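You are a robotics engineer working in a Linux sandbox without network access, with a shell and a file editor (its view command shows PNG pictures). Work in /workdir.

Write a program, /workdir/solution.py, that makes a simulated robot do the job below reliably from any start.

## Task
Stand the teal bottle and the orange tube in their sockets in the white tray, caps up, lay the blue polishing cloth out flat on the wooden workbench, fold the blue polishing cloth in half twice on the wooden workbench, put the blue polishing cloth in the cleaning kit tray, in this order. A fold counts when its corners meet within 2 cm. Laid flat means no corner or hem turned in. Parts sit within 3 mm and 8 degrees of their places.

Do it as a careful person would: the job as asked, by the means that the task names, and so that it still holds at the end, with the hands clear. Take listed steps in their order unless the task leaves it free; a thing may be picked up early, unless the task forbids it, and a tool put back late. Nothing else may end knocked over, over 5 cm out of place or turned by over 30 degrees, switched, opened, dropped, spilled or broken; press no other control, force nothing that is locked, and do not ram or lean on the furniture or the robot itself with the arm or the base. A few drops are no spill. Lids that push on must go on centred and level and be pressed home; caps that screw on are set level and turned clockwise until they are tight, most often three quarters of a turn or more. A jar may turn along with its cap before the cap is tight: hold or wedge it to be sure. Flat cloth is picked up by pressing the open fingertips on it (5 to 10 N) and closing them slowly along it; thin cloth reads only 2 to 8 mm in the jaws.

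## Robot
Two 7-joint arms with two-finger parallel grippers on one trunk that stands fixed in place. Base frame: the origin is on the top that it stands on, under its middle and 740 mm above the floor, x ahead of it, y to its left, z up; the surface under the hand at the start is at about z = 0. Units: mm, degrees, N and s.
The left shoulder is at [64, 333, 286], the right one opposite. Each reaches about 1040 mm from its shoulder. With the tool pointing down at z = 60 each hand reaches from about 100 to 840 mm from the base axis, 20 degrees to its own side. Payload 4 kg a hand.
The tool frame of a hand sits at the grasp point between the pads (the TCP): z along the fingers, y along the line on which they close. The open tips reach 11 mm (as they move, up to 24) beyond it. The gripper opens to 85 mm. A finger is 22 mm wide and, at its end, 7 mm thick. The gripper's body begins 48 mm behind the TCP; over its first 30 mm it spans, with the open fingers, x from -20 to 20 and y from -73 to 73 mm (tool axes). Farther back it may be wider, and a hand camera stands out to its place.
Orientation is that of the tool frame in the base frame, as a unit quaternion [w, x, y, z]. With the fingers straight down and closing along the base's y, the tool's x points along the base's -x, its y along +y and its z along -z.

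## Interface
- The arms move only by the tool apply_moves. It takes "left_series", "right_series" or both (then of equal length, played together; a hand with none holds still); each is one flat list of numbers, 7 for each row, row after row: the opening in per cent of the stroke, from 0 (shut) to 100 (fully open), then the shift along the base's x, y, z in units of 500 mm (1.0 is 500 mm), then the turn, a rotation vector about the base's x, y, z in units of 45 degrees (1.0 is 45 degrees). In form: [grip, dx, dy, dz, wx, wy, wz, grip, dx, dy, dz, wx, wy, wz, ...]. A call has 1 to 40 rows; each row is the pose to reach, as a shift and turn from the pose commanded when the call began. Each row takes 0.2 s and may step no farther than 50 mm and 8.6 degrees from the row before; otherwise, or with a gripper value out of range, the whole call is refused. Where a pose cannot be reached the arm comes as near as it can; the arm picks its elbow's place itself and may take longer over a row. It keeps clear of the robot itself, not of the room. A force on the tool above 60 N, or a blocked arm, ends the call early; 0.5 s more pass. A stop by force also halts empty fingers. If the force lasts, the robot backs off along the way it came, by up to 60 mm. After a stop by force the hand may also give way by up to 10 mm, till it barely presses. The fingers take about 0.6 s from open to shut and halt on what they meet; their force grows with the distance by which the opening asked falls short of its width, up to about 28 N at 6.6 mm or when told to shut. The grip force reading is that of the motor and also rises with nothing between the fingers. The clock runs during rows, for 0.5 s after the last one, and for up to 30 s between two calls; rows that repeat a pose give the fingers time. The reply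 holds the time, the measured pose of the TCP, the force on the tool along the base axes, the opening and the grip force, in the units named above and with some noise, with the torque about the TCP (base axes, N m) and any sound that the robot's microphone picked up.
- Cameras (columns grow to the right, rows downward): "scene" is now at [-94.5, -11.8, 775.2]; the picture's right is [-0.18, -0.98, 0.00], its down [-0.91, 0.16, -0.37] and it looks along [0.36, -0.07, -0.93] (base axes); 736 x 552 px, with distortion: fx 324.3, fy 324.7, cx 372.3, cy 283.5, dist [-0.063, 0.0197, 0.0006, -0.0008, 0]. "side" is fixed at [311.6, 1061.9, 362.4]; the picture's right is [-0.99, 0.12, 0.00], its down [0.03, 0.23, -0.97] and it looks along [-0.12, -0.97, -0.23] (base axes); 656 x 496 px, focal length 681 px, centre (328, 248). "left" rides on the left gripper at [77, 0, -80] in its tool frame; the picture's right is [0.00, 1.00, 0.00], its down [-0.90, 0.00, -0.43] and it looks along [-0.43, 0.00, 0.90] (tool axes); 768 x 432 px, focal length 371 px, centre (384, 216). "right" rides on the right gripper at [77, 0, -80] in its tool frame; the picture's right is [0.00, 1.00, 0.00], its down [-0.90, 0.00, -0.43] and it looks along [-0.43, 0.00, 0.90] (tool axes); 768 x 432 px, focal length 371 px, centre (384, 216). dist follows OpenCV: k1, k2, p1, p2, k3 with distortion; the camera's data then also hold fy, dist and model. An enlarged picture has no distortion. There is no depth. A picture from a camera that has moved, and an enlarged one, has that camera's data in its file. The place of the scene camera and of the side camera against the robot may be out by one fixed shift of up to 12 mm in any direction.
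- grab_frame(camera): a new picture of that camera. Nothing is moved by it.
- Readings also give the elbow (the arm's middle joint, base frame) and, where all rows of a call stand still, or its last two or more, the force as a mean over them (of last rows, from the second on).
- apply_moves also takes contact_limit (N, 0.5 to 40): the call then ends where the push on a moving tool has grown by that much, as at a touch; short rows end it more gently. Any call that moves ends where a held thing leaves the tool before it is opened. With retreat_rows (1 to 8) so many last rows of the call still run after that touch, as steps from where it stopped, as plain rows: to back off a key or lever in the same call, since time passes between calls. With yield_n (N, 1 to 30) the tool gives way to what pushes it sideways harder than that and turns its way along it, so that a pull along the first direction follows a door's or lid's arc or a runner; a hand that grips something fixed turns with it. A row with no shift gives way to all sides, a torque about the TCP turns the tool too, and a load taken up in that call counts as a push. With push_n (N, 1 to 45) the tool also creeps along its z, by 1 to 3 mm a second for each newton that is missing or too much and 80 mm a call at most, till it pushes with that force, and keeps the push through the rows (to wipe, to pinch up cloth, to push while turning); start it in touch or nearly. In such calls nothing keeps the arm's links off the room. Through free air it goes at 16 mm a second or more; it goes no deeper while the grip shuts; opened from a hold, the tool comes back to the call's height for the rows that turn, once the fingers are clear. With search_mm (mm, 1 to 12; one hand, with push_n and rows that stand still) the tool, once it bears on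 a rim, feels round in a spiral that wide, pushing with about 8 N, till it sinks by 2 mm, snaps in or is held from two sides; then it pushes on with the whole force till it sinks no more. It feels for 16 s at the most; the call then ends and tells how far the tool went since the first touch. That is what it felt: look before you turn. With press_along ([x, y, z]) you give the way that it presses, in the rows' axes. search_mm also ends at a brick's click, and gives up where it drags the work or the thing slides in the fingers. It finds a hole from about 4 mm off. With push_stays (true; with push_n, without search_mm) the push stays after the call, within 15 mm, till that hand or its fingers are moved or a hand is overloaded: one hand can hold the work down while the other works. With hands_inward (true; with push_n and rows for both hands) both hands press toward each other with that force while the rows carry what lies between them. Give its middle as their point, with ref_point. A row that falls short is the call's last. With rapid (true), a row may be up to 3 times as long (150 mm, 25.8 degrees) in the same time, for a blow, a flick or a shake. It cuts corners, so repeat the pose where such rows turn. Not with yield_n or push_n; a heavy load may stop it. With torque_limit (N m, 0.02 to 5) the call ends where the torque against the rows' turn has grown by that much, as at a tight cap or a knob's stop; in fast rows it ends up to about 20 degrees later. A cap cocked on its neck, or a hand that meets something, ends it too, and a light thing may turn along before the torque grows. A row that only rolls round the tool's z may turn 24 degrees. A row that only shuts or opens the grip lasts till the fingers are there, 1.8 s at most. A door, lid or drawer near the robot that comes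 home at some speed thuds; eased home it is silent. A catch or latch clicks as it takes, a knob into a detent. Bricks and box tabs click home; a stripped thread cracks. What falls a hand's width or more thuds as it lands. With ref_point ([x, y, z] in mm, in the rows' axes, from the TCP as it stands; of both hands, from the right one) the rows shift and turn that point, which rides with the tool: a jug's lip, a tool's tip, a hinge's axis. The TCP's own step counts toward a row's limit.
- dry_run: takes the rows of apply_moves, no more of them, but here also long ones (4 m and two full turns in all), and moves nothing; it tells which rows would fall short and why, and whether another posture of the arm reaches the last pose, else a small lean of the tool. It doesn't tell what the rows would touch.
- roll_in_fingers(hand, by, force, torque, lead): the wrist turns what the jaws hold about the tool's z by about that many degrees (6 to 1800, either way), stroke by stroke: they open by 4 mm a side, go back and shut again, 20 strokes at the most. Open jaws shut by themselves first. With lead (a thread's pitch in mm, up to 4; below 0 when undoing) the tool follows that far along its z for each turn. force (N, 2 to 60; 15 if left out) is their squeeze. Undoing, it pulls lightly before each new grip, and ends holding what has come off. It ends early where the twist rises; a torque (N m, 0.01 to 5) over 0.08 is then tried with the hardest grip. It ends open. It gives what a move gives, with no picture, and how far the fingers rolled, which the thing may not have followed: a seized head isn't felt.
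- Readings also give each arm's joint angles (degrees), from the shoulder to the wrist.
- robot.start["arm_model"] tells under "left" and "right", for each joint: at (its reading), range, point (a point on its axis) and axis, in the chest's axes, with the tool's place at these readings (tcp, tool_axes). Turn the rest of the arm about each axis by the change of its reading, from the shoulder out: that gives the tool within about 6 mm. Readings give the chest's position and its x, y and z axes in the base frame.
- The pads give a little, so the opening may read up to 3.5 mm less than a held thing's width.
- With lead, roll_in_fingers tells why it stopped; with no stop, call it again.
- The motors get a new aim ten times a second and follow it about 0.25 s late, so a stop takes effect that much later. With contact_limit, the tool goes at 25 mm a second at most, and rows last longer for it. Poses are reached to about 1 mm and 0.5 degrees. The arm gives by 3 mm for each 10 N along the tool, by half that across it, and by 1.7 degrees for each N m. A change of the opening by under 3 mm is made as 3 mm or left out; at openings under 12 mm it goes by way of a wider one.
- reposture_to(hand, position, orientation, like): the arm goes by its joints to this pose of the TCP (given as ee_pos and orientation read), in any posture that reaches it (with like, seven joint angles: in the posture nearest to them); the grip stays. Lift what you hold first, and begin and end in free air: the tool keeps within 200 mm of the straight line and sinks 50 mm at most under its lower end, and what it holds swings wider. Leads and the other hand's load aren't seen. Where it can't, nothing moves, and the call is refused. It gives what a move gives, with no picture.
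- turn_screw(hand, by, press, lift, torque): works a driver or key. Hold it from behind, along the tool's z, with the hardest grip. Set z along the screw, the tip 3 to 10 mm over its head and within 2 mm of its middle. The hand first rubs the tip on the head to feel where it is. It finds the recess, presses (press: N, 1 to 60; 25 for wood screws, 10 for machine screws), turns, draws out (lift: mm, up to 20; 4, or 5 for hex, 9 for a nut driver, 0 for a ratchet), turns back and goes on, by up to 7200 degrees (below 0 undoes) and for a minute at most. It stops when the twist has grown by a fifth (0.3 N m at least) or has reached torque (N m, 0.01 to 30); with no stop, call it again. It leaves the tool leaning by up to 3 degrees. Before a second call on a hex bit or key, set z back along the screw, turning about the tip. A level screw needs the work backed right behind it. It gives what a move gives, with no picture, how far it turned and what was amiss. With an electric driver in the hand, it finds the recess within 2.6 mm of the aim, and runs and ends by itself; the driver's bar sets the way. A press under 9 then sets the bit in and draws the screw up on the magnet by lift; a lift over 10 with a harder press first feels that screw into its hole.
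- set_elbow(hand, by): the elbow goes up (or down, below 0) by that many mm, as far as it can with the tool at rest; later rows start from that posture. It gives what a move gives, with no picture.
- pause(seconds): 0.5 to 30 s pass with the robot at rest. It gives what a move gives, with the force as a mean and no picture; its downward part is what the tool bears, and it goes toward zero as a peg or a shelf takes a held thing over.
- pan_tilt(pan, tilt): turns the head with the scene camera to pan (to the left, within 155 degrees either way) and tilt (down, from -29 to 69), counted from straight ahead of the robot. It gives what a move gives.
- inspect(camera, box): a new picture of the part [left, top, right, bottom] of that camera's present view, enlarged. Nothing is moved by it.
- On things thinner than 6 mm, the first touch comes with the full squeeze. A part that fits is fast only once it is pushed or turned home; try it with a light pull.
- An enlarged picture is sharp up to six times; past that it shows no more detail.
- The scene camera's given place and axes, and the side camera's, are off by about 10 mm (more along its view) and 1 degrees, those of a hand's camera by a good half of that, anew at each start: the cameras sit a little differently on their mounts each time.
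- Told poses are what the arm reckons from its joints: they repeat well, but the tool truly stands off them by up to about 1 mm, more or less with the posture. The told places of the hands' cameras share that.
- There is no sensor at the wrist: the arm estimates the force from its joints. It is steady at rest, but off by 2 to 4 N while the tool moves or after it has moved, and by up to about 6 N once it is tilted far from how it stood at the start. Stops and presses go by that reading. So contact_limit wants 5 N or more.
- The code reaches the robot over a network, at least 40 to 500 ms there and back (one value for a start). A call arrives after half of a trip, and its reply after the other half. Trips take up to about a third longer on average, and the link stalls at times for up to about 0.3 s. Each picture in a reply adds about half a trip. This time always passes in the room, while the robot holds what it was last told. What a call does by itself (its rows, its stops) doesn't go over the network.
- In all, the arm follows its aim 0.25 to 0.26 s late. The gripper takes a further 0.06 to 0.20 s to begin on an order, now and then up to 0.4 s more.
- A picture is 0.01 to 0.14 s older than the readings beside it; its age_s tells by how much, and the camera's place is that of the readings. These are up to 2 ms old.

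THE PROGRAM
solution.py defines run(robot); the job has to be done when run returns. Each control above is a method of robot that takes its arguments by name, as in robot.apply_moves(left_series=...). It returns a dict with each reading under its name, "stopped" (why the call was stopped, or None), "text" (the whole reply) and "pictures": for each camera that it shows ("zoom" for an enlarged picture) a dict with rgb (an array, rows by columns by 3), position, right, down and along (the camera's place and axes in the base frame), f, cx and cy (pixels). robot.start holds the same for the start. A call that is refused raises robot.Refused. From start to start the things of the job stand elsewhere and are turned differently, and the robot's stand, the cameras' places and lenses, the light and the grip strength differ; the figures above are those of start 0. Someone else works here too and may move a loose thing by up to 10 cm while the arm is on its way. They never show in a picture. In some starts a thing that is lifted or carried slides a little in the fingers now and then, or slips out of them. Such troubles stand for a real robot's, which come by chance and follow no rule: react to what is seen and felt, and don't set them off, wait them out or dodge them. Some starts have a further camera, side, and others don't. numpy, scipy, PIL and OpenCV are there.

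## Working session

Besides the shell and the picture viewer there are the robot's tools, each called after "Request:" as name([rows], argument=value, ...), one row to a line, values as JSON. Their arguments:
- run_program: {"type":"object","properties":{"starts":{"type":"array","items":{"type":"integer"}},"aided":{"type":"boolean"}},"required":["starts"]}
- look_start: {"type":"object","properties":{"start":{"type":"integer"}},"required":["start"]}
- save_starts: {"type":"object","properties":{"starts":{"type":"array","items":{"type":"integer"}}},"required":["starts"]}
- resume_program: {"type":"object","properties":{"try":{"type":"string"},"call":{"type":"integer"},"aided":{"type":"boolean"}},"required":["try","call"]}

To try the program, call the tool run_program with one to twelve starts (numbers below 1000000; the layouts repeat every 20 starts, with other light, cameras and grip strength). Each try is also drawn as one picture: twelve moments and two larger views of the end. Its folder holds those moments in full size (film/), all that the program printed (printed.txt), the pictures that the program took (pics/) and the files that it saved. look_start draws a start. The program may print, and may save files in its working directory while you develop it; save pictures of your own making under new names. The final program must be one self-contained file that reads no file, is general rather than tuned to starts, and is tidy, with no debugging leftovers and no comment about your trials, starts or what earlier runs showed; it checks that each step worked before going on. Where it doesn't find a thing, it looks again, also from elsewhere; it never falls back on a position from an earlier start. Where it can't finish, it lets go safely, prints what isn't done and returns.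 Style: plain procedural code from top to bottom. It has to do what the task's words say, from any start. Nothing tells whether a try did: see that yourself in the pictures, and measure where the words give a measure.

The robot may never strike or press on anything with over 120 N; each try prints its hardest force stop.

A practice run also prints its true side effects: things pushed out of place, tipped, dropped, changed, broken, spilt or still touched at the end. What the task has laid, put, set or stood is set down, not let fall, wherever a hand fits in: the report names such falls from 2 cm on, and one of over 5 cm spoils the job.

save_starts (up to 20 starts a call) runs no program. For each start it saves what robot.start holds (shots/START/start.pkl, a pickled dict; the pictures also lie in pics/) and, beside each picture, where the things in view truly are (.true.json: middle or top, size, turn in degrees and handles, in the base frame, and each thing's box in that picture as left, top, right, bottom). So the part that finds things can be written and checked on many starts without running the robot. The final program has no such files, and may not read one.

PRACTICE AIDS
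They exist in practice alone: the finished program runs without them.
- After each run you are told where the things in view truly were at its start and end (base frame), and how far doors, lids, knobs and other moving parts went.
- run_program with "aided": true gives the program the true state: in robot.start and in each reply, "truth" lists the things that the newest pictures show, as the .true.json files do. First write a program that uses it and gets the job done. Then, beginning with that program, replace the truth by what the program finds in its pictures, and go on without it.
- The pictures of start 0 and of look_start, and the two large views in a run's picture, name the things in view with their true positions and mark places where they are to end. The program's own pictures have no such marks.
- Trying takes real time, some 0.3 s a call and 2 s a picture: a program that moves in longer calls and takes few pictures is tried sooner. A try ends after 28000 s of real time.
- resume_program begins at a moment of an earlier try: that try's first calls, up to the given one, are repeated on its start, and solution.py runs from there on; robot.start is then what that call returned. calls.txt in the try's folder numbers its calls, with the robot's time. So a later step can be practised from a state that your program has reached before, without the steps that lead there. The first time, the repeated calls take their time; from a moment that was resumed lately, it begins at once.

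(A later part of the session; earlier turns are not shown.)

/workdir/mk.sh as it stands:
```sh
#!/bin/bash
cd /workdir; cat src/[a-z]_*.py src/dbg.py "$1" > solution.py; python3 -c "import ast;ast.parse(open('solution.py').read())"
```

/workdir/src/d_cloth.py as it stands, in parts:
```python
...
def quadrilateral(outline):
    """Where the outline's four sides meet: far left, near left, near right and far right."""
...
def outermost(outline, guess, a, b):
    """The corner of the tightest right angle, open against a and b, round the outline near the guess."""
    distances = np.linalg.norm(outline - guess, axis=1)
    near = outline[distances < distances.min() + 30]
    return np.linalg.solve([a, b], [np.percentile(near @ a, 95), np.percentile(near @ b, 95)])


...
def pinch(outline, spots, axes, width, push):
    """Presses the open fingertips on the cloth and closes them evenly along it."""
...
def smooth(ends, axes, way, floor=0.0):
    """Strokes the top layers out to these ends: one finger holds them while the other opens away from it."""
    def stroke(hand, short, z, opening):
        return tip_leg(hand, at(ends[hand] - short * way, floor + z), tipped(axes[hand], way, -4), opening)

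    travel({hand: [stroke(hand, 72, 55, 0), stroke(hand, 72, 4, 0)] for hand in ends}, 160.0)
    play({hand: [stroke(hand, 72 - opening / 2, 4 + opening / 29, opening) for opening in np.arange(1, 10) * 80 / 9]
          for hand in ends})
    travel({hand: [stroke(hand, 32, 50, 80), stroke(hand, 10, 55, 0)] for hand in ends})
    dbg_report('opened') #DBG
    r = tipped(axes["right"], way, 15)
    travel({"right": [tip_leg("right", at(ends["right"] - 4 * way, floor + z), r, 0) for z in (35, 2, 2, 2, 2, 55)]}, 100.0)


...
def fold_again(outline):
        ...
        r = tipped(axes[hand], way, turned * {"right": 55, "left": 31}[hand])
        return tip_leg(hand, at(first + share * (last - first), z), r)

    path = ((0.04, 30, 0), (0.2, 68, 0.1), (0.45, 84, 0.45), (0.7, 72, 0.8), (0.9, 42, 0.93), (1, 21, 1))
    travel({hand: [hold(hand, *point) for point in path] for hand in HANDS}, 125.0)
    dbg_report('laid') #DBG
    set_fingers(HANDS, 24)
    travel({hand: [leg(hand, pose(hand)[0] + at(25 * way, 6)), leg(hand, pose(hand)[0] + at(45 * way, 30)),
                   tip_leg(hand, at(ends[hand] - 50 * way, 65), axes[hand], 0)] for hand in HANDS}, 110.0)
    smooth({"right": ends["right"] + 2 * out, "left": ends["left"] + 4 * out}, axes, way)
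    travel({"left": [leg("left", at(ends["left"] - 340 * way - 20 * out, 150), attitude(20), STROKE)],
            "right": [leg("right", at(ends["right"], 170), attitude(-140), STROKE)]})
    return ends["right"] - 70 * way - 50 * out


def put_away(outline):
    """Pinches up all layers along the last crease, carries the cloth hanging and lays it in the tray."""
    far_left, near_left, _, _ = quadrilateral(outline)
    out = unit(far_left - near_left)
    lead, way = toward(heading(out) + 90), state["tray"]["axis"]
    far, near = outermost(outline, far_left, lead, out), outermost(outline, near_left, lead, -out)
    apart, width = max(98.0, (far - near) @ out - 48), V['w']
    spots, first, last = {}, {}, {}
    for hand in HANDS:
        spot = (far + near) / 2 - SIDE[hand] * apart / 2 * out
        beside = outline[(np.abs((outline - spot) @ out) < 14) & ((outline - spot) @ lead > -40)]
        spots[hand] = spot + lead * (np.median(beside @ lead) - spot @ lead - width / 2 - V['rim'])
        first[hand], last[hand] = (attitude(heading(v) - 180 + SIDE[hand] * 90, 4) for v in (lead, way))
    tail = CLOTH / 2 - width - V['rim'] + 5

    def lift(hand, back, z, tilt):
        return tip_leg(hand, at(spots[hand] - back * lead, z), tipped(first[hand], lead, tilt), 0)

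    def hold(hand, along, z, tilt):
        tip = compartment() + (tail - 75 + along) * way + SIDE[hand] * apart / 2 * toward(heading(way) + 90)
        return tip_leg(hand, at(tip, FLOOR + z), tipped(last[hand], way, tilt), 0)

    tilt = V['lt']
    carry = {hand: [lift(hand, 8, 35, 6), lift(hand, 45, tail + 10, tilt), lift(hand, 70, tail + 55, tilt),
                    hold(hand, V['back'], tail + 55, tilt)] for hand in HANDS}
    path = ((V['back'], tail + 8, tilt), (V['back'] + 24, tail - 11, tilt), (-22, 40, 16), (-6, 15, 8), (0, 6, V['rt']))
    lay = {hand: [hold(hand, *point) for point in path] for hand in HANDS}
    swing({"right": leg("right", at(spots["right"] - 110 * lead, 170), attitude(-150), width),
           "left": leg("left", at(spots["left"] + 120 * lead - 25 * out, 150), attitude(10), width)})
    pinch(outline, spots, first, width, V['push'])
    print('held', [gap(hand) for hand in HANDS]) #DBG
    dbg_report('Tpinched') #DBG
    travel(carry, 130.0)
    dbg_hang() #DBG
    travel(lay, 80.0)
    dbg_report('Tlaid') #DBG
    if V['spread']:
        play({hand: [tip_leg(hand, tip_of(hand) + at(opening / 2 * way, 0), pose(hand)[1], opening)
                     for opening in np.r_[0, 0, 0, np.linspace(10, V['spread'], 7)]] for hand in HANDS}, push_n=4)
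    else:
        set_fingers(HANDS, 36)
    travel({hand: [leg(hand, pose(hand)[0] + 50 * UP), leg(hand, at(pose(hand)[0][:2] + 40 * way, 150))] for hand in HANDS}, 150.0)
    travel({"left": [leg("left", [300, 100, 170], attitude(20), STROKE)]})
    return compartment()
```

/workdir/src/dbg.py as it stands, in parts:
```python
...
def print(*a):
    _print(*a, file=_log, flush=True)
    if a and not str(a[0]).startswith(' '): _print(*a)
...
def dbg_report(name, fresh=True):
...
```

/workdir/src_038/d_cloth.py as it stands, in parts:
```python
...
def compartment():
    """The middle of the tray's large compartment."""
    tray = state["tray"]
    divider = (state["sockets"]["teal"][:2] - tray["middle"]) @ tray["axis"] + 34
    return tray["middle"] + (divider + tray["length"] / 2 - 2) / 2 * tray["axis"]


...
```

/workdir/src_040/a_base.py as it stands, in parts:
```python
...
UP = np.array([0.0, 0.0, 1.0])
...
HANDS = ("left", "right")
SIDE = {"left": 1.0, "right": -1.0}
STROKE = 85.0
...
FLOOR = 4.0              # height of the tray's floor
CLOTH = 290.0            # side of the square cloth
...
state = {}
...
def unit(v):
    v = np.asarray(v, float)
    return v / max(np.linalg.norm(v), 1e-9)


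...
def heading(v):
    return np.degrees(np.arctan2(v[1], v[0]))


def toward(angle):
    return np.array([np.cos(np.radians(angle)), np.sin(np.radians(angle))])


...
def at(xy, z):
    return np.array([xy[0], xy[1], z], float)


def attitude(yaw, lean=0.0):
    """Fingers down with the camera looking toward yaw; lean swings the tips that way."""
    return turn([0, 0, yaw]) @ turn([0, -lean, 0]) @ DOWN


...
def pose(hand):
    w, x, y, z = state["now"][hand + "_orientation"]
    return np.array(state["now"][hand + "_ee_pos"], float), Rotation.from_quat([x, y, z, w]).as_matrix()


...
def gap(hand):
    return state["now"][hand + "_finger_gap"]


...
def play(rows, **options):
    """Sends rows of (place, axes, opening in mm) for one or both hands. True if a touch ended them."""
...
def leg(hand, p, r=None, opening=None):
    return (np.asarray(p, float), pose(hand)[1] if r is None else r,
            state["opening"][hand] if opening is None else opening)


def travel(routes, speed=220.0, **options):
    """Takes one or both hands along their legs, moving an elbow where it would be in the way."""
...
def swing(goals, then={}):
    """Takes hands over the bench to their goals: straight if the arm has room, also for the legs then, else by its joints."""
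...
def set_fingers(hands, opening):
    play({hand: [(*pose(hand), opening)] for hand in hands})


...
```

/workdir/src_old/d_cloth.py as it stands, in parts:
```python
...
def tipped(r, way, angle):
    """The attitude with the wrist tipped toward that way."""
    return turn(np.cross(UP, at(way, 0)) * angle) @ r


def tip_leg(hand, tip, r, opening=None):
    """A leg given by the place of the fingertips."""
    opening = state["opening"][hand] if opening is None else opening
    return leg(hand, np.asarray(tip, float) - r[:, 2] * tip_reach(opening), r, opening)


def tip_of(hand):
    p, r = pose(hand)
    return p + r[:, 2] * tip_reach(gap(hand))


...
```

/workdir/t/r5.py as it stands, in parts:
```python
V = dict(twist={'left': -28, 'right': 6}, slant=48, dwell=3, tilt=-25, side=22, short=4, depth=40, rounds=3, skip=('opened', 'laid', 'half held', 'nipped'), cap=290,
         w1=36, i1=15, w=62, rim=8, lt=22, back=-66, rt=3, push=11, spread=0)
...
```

View /workdir/v/a.png

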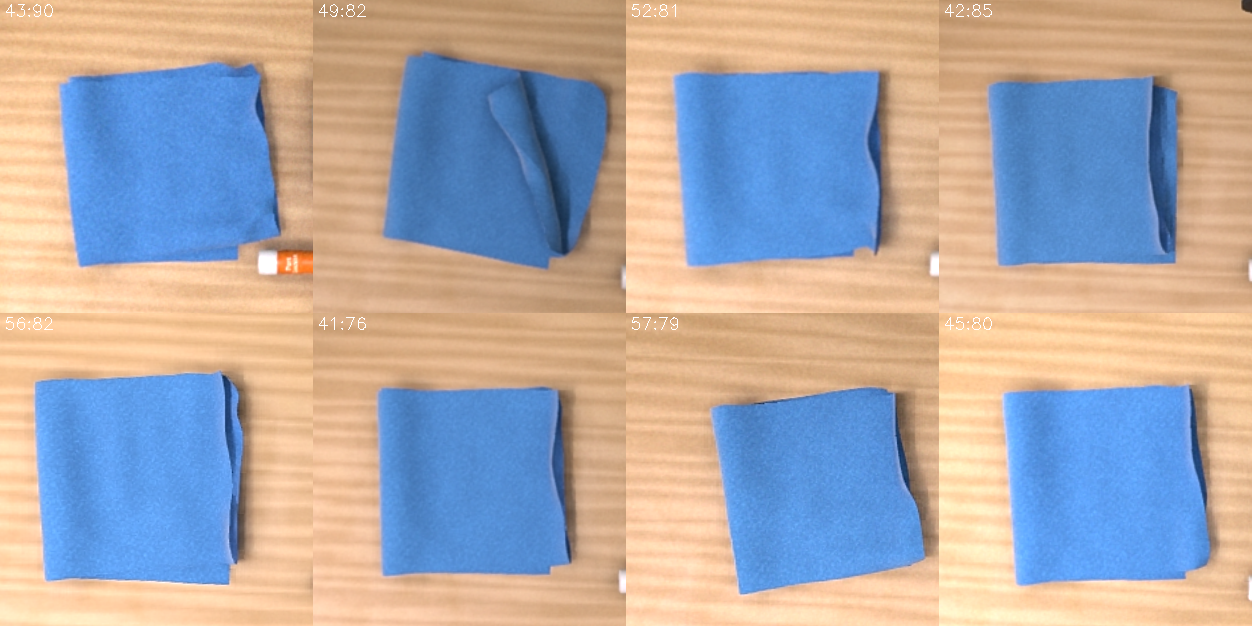

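```bash
cd /workdir; cp -r src src_041
python3 - <<'E'
import re
s=open('src/d_cloth.py').read()
s=s.replace('''    travel({hand: [stroke(hand, 72, 55, 0), stroke(hand, 72, 4, 0)] for hand in ends}, 160.0)
    play({hand: [stroke(hand, 72 - opening / 2, 4 + opening / 29, opening) for opening in np.arange(1, 10) * 80 / 9]
          for hand in ends})
''','''    pin, short = V['pin'], V['pinat']
    travel({hand: [stroke(hand, short, 60, 14), stroke(hand, short, 12, 14), stroke(hand, short, pin + 0.5, 14)] for hand in ends}, 160.0)
    dbg_report('pinned') #DBG
    play({hand: [stroke(hand, short + 7 - opening / 2, pin + opening / 29, opening) for opening in np.linspace(14, 84, 9)]
          for hand in ends})
''')
s=s.replace('''stroke(hand, 32, 50, 80), stroke(hand, 10, 55, 0)]''','''stroke(hand, short - 35, 50, 84), stroke(hand, 10, 55, 0)]''')
s=s.replace('''tip_leg(hand, at(ends[hand] - 50 * way, 65), axes[hand], 0)] for hand in HANDS}, 110.0)
''','''tip_leg(hand, at(ends[hand] - 40 * way, 70), axes[hand])] for hand in HANDS}, 110.0)
    dbg_report('released') #DBG
''')
i=s.index('def put_away')
s=s[:i]+'''def put_away(outline):
    """Pinches up all layers beside the open edge, carries the cloth hanging and lays it in the tray."""
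    far_left, near_left, near_right, far_right = quadrilateral(outline)
    s = V['s']
    out = unit(far_left - near_left)
    across, way = toward(heading(out) + 90), state["tray"]["axis"]
    lead = s * across
    far, near = (outermost(outline, corner, lead, v) for corner, v in zip((far_left, near_left) if s > 0 else (far_right, near_right), (out, -out)))
    apart, width = max(98.0, (far - near) @ out - 48), V['w']
    spots, first, last = {}, {}, {}
    for hand in HANDS:
        spot = (far + near) / 2 - SIDE[hand] * apart / 2 * out
        beside = outline[(np.abs((outline - spot) @ out) < 14) & ((outline - spot) @ lead > -40)]
        spots[hand] = spot + lead * (np.median(beside @ lead) - spot @ lead - width / 2 - V['rim'])
        first[hand], last[hand] = (attitude(heading(v) - 180 + SIDE[hand] * 90, 4) for v in (across, way))
    tail = CLOTH / 2 - width - V['rim'] + 5

    def lift(hand, ahead, z, tilt):
        return tip_leg(hand, at(spots[hand] - ahead * across, z), tipped(first[hand], lead, tilt), 0)

    def hold(hand, short, z, tilt):
        tip = compartment() + s * (V['end'] - short) * way + SIDE[hand] * apart / 2 * toward(heading(way) + 90)
        return tip_leg(hand, at(tip, FLOOR + z), tipped(last[hand], s * way, tilt), 0)

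    tilt, back = V['lt'], V['back']
    carry = {hand: [lift(hand, 8, 35, tilt / 4), lift(hand, 45, tail + 10, tilt), lift(hand, 70, tail + 55, tilt),
                    hold(hand, back, tail + 55, tilt)] for hand in HANDS}
    path = ((back, tail + 10, tilt), (back - 35, tail - 10, tilt), (back / 3, 0.5 * tail, tilt / 2), (6, 20, 0), (0, 6, V['rt']))
    lay = {hand: [hold(hand, *point) for point in path] for hand in HANDS}
    swing({"right": leg("right", at(spots["right"] - 110 * across, 170), attitude(-150), width),
           "left": leg("left", at(spots["left"] + 120 * across - 25 * out, 150), attitude(10), width)})
    pinch(outline, spots, first, width, V['push'])
    print('held', [gap(hand) for hand in HANDS]) #DBG
    dbg_report('Tpinched') #DBG
    travel(carry, 130.0)
    dbg_report('Thang') #DBG
    travel(lay, 80.0)
    dbg_report('Tlaid') #DBG
    if V['spread']:
        play({hand: [tip_leg(hand, tip_of(hand) + at(-s * opening / 2 * way, 0), pose(hand)[1], opening)
                     for opening in np.r_[0, 0, 0, np.linspace(13, V['spread'], 6)]] for hand in HANDS}, push_n=4)
    else:
        set_fingers(HANDS, 30)
    travel({hand: [leg(hand, pose(hand)[0] + 50 * UP), leg(hand, at(pose(hand)[0][:2] + 40 * way, 150))] for hand in HANDS}, 150.0)
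    travel({"left": [leg("left", [300, 100, 170], attitude(20), STROKE)]})
    return compartment()

'''
open('src/d_cloth.py','w').write(s)
s=open('t/r5.py').read()
s=re.sub(r"V = dict\(.*?\)\nB =", """V = dict(twist={'left': -28, 'right': 6}, slant=48, dwell=3, tilt=-25, side=22, short=0, depth=40, rounds=3, skip=('opened', 'half held', 'nipped'), cap=290,
         w1=37, i1=15, pin=1, pinat=68, s=-1, w=62, rim=22, lt=0, back=120, end=40, rt=0, push=11, spread=50)
B =""", s, flags=re.S)
open('t/r6.py','w').write(s)
E
cat t/plan.py; cat t/fake7.py | head -70
```

```text
import sys,pickle
# plan.py testfile 'dict literal start->variant' : builds solution.py with a start table
plan=eval(sys.argv[2]); tab={}
for k in plan:
    s=pickle.load(open(f'/workdir/shots/{k}/start.pkl','rb')); tab[k]=[*s['left_ee_pos'],*s['right_ee_pos']]
src=open(sys.argv[1]).read()+f"\nPLAN = {plan!r}\nTABLE = {tab!r}\n"
open('/tmp/plan_test.py','w').write(src)
import subprocess; subprocess.run(['/workdir/mk.sh','/tmp/plan_test.py']); print(list(plan))
import sys,os,glob,json,cv2; sys.path.insert(0,'/workdir/t')
from fake import *
k=int(sys.argv[1]); off=np.array({3:(0,50),17:(-50,-50)}.get(k%20,(0,0)),float); st=G['state']
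f=Fake(k,[[[296,162,13],[296,162,13],[296,162,13],[296,162,13]]]*2)
def poly(P):
    P=np.array(P,float); return np.vstack([np.linspace(P[i],P[(i+1)%len(P)],int(np.linalg.norm(P[i]-P[(i+1)%len(P)])),endpoint=False) for i in range(len(P))])
def sq(x0,x1,y0,y1): return poly([[x1,y1],[x0,y1],[x0,y0],[x1,y0]])
def survey():
    st['tray']=dict(middle=off+[340,-385],axis=np.array([0,1.]),length=272,width=212); st['sockets']={'teal':np.r_[off+[299.5,-487],27.5],'orange':np.r_[off+[389.3,-487],27.5]}
    G['view_from'](np.r_[off+[345,-487],0],-115,-5,250)
G["quick_survey"]=G["survey_tray"]=survey; G['unmoved']=lambda *a:True
def wall(v): st['wall']=738+off[0]
G['see_wall']=wall
crumple=poly(np.array([[431,176],[385,154],[300,170],[290,120],[340,-20],[385,-76],[440,-28],[470,90]])+off)
stage=[0]
for i,n in enumerate(('spread','fold_once','fold_again','put_away')):
    def wrapd(fn=G[n],i=i,n=n):
        def g(o):
            t=f.t; r=fn(o); stage[0]=i+1; st.update(crease=r[0]-60 if i==1 else st.get('crease',0)); print('==',n,round(f.t-t)); return r
        return g
    G[n]=wrapd()
def see(v,z=2):
    y=G['work_middle'](); x=st.get('crease',350)
    return [crumple,sq(280,570,y-140,y+150),sq(x-5,x+122,y-140,y+150),sq(x-5,x+128,y-145,y),sq(270,410,-425,-285)+off][stage[0]]
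G['see_cloth']=see
_be=G['best_elbow']
def be(h,q,poses):
    r=_be(h,q,poses)
    if len(sys.argv)>2 and (r[0] or r[1]<len(poses)):
        for g in poses:
            q=G['follow'](h,q,g)
            if G['room'](h,q)<0: print('     binds',h,np.round(q),np.round(G['forward'](h,q)[2][[3,5]]).tolist()); break
    return r
G['best_elbow']=be
if len(sys.argv)>2: G['print']=print
if 'spread2d' in G: G['spread2d']=lambda:25
G['run'](f)
print('END',round(f.t),f.worst,'rep',open('log.txt').read().count('reposture'),'elbows',open('log.txt').read().count('elbow'),'troubles',open('log.txt').read().count('Working'))
```

```bash
cd /workdir; B="s=1,rim=8,lt=22,back=135,end=55"; python3 t/plan.py t/r6.py "{41:dict(),42:dict(),45:dict(),46:dict(rim=14),48:dict(rim=14),49:dict(w=54,spread=42),50:dict(w=70,rim=20,spread=58),51:dict(spread=0),52:dict(rim=30),56:dict($B,spread=0),57:dict($B,spread=0),58:dict($B)}"; cd /tmp; for k in 41 57 56 50; do python3 /workdir/t/fake7.py $k 2>&1 | tail -4; done
```

```text
[41, 42, 45, 46, 48, 49, 50, 51, 52, 56, 57, 58]
Tpinched x 0 0 0 0 y 0 0 0 0 z 13 13 13 13 = 0 / 0 t135
Thang x 0 0 0 0 y 0 0 0 0 z 13 13 13 13 = 0 / 0 t138
TROUBLE an arm has no way to its next pose
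END 142 (2.0, 'left', 85) rep 5 elbows 10 troubles 0
shape [140. 140. 140. 140.] 0 wall 688
True
in tray x 0 0 0 0 y 0 0 0 0 z 13 13 13 13 = 0 / 0 t158
END 159 (1.2, 'right', 99) rep 5 elbows 12 troubles 0
shape [140. 140. 140. 140.] 0 wall 738
True
in tray x 0 0 0 0 y 0 0 0 0 z 13 13 13 13 = 0 / 0 t156
END 156 (1.9, 'right', 100) rep 5 elbows 11 troubles 0
Tpinched x 0 0 0 0 y 0 0 0 0 z 13 13 13 13 = 0 / 0 t135
Thang x 0 0 0 0 y 0 0 0 0 z 13 13 13 13 = 0 / 0 t138
TROUBLE an arm has no way to its next pose
END 142 (2.0, 'left', 85) rep 5 elbows 10 troubles 0
```

```bash
cd /tmp; python3 /workdir/t/fake7.py 41 v 2>&1 | tail -22
```

```text
  elbow left -50 8 8
  t123 l p[349 235 150] g85.0 F[0 0 0] el482 r p[ 461 -105  170] g85.0 F[0 0 0] el485 
== fold_again 35
  t126 r p[ 411 -171  283] g85.0 F[0 0 0] el372 l p[330 370 180] g85.0 F[0 0 0] el453 
  TRUTH [[296, 162, 13], [296, 162, 13], [296, 162, 13], [296, 162, 13]] open 0 top 0
shape [145. 133. 145. 133.] 0 wall 738
quarters x 0 0 0 0 y 0 0 0 0 z 13 13 13 13 = 0 / 0 t125
  t130 r p[ 468 -167  170] g62.0 F[0 0 0] el497 l p[346  63 150] g62.0 F[0 0 0] el498 
  t131 l p[369 -57  78] g62.0 F[0 0 0] el442 r p[470 -57  78] g62.0 F[0 0 0] el456 
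  t133 l p[369 -57  25] g62.0 F[0 0 0] el411 r p[470 -57  25] g62.0 F[0 0 0] el426 
  t135 l p[369 -57  25] g2.3 F[0 0 0] el411 r p[470 -57  25] g2.3 F[0 0 0] el426 
held [2.3, 2.3]
  TRUTH [[296, 162, 13], [296, 162, 13], [296, 162, 13], [296, 162, 13]] open 0 top 0
Tpinched x 0 0 0 0 y 0 0 0 0 z 13 13 13 13 = 0 / 0 t135
  t139 l p[ 289 -272  149] g2.3 F[0 0 0] el436 r p[ 391 -272  149] g2.3 F[0 0 0] el524 
  TRUTH [[296, 162, 13], [296, 162, 13], [296, 162, 13], [296, 162, 13]] open 0 top 0
Thang x 0 0 0 0 y 0 0 0 0 z 13 13 13 13 = 0 / 0 t138
     binds left [ 79.  87. -72. -11.  76.  95. 112.] [[152.0, -80.0, 317.0], [266.0, -369.0, 361.0]]
  t142 l p[ 289 -363   56] g2.3 F[0 0 0] el344 r p[ 391 -363   56] g2.3 F[0 0 0] el464 
     binds left [ 79.  87. -72. -11.  76.  95. 112.] [[152.0, -80.0, 317.0], [266.0, -369.0, 361.0]]
TROUBLE an arm has no way to its next pose
END 142 (2.0, 'left', 85) rep 0 elbows 0 troubles 0
```

```bash
cd /workdir; python3 - <<'E'
s=open('src/d_cloth.py').read()
s=s.replace('''        return tip_leg(hand, at(tip, FLOOR + z), tipped(last[hand], s * way, tilt), 0)
''','''        if s < 0 and hand == "left":
            tilt = -13 * max(0, 1 - short / 90)
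        return tip_leg(hand, at(tip, FLOOR + z), tipped(last[hand], s * way, tilt), 0)
''')
s=s.replace('''    if V['spread']:
        play({hand: [tip_leg(hand, tip_of(hand) + at(-s * opening / 2 * way, 0), pose(hand)[1], opening)
                     for opening in np.r_[0, 0, 0, np.linspace(13, V['spread'], 6)]] for hand in HANDS}, push_n=4)
''','''    if V['spread']:
        play({hand: [tip_leg(hand, tip_of(hand) + at(-s * opening / 2 * way, 0), pose(hand)[1], opening)
                     for opening in np.r_[0, 0, 0, np.linspace(13, V['spread'], 6)]] for hand in (HANDS if s > 0 else ["right"])}, push_n=5)
        if s < 0:
            set_fingers(["left"], 30)
''')
s=s.replace('''[leg(hand, pose(hand)[0] + 50 * UP), leg(hand, at(pose(hand)[0][:2] + 40 * way, 150))]''','''[leg(hand, pose(hand)[0] - 50 * pose(hand)[1][:, 2]), leg(hand, at(pose(hand)[0][:2] + 60 * way, 150))]''')
open('src/d_cloth.py','w').write(s)
E
sed -i 's/end=40/end=28/; s/back=120/back=110/' t/r6.py
B="s=1,rim=8,lt=22,back=135,end=55"; python3 t/plan.py t/r6.py "{41:dict(),42:dict(),45:dict(),46:dict(rim=14),48:dict(rim=14,spread=0),49:dict(w=54,spread=42),50:dict(w=70,rim=20,spread=58),51:dict(spread=0),52:dict(rim=30),56:dict($B,spread=0),57:dict(spread=36),58:dict($B)}"; cd /tmp; for k in 41 57 58 50; do python3 /workdir/t/fake7.py $k 2>&1 | tail -3; done
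```

```text
[41, 42, 45, 46, 48, 49, 50, 51, 52, 56, 57, 58]
True
in tray x 0 0 0 0 y 0 0 0 0 z 13 13 13 13 = 0 / 0 t155
END 156 (2.0, 'left', 85) rep 5 elbows 11 troubles 0
True
in tray x 0 0 0 0 y 0 0 0 0 z 13 13 13 13 = 0 / 0 t158
END 159 (1.2, 'right', 99) rep 5 elbows 12 troubles 0
True
in tray x 0 0 0 0 y 0 0 0 0 z 13 13 13 13 = 0 / 0 t158
END 158 (2.0, 'left', 85) rep 5 elbows 11 troubles 0
True
in tray x 0 0 0 0 y 0 0 0 0 z 13 13 13 13 = 0 / 0 t155
END 156 (2.0, 'left', 85) rep 5 elbows 11 troubles 0
```

```bash
cd /workdir; python3 - <<'E'
s=open('src/d_cloth.py').read()
s=s.replace('''        if s < 0:
            set_fingers(["left"], 30)
''','')
s=s.replace('''    if V['spread']:
''','''    if V['spread']:
        if s < 0:
            set_fingers(["left"], 30)
''')
open('src/d_cloth.py','w').write(s)
E
B="s=1,rim=8,lt=22,back=135,end=55"; python3 t/plan.py t/r6.py "{41:dict(),42:dict(),45:dict(),46:dict(rim=14),48:dict(rim=14,spread=0),49:dict(w=54,spread=42),50:dict(w=70,rim=20,spread=58),51:dict(spread=0),52:dict(rim=30),56:dict($B,spread=0),57:dict(spread=36),58:dict($B)}"; cd /tmp; python3 /workdir/t/fake7.py 41 2>&1 | tail -1
```

```text
[41, 42, 45, 46, 48, 49, 50, 51, 52, 56, 57, 58]
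END 156 (2.0, 'left', 85) rep 5 elbows 11 troubles 0
```

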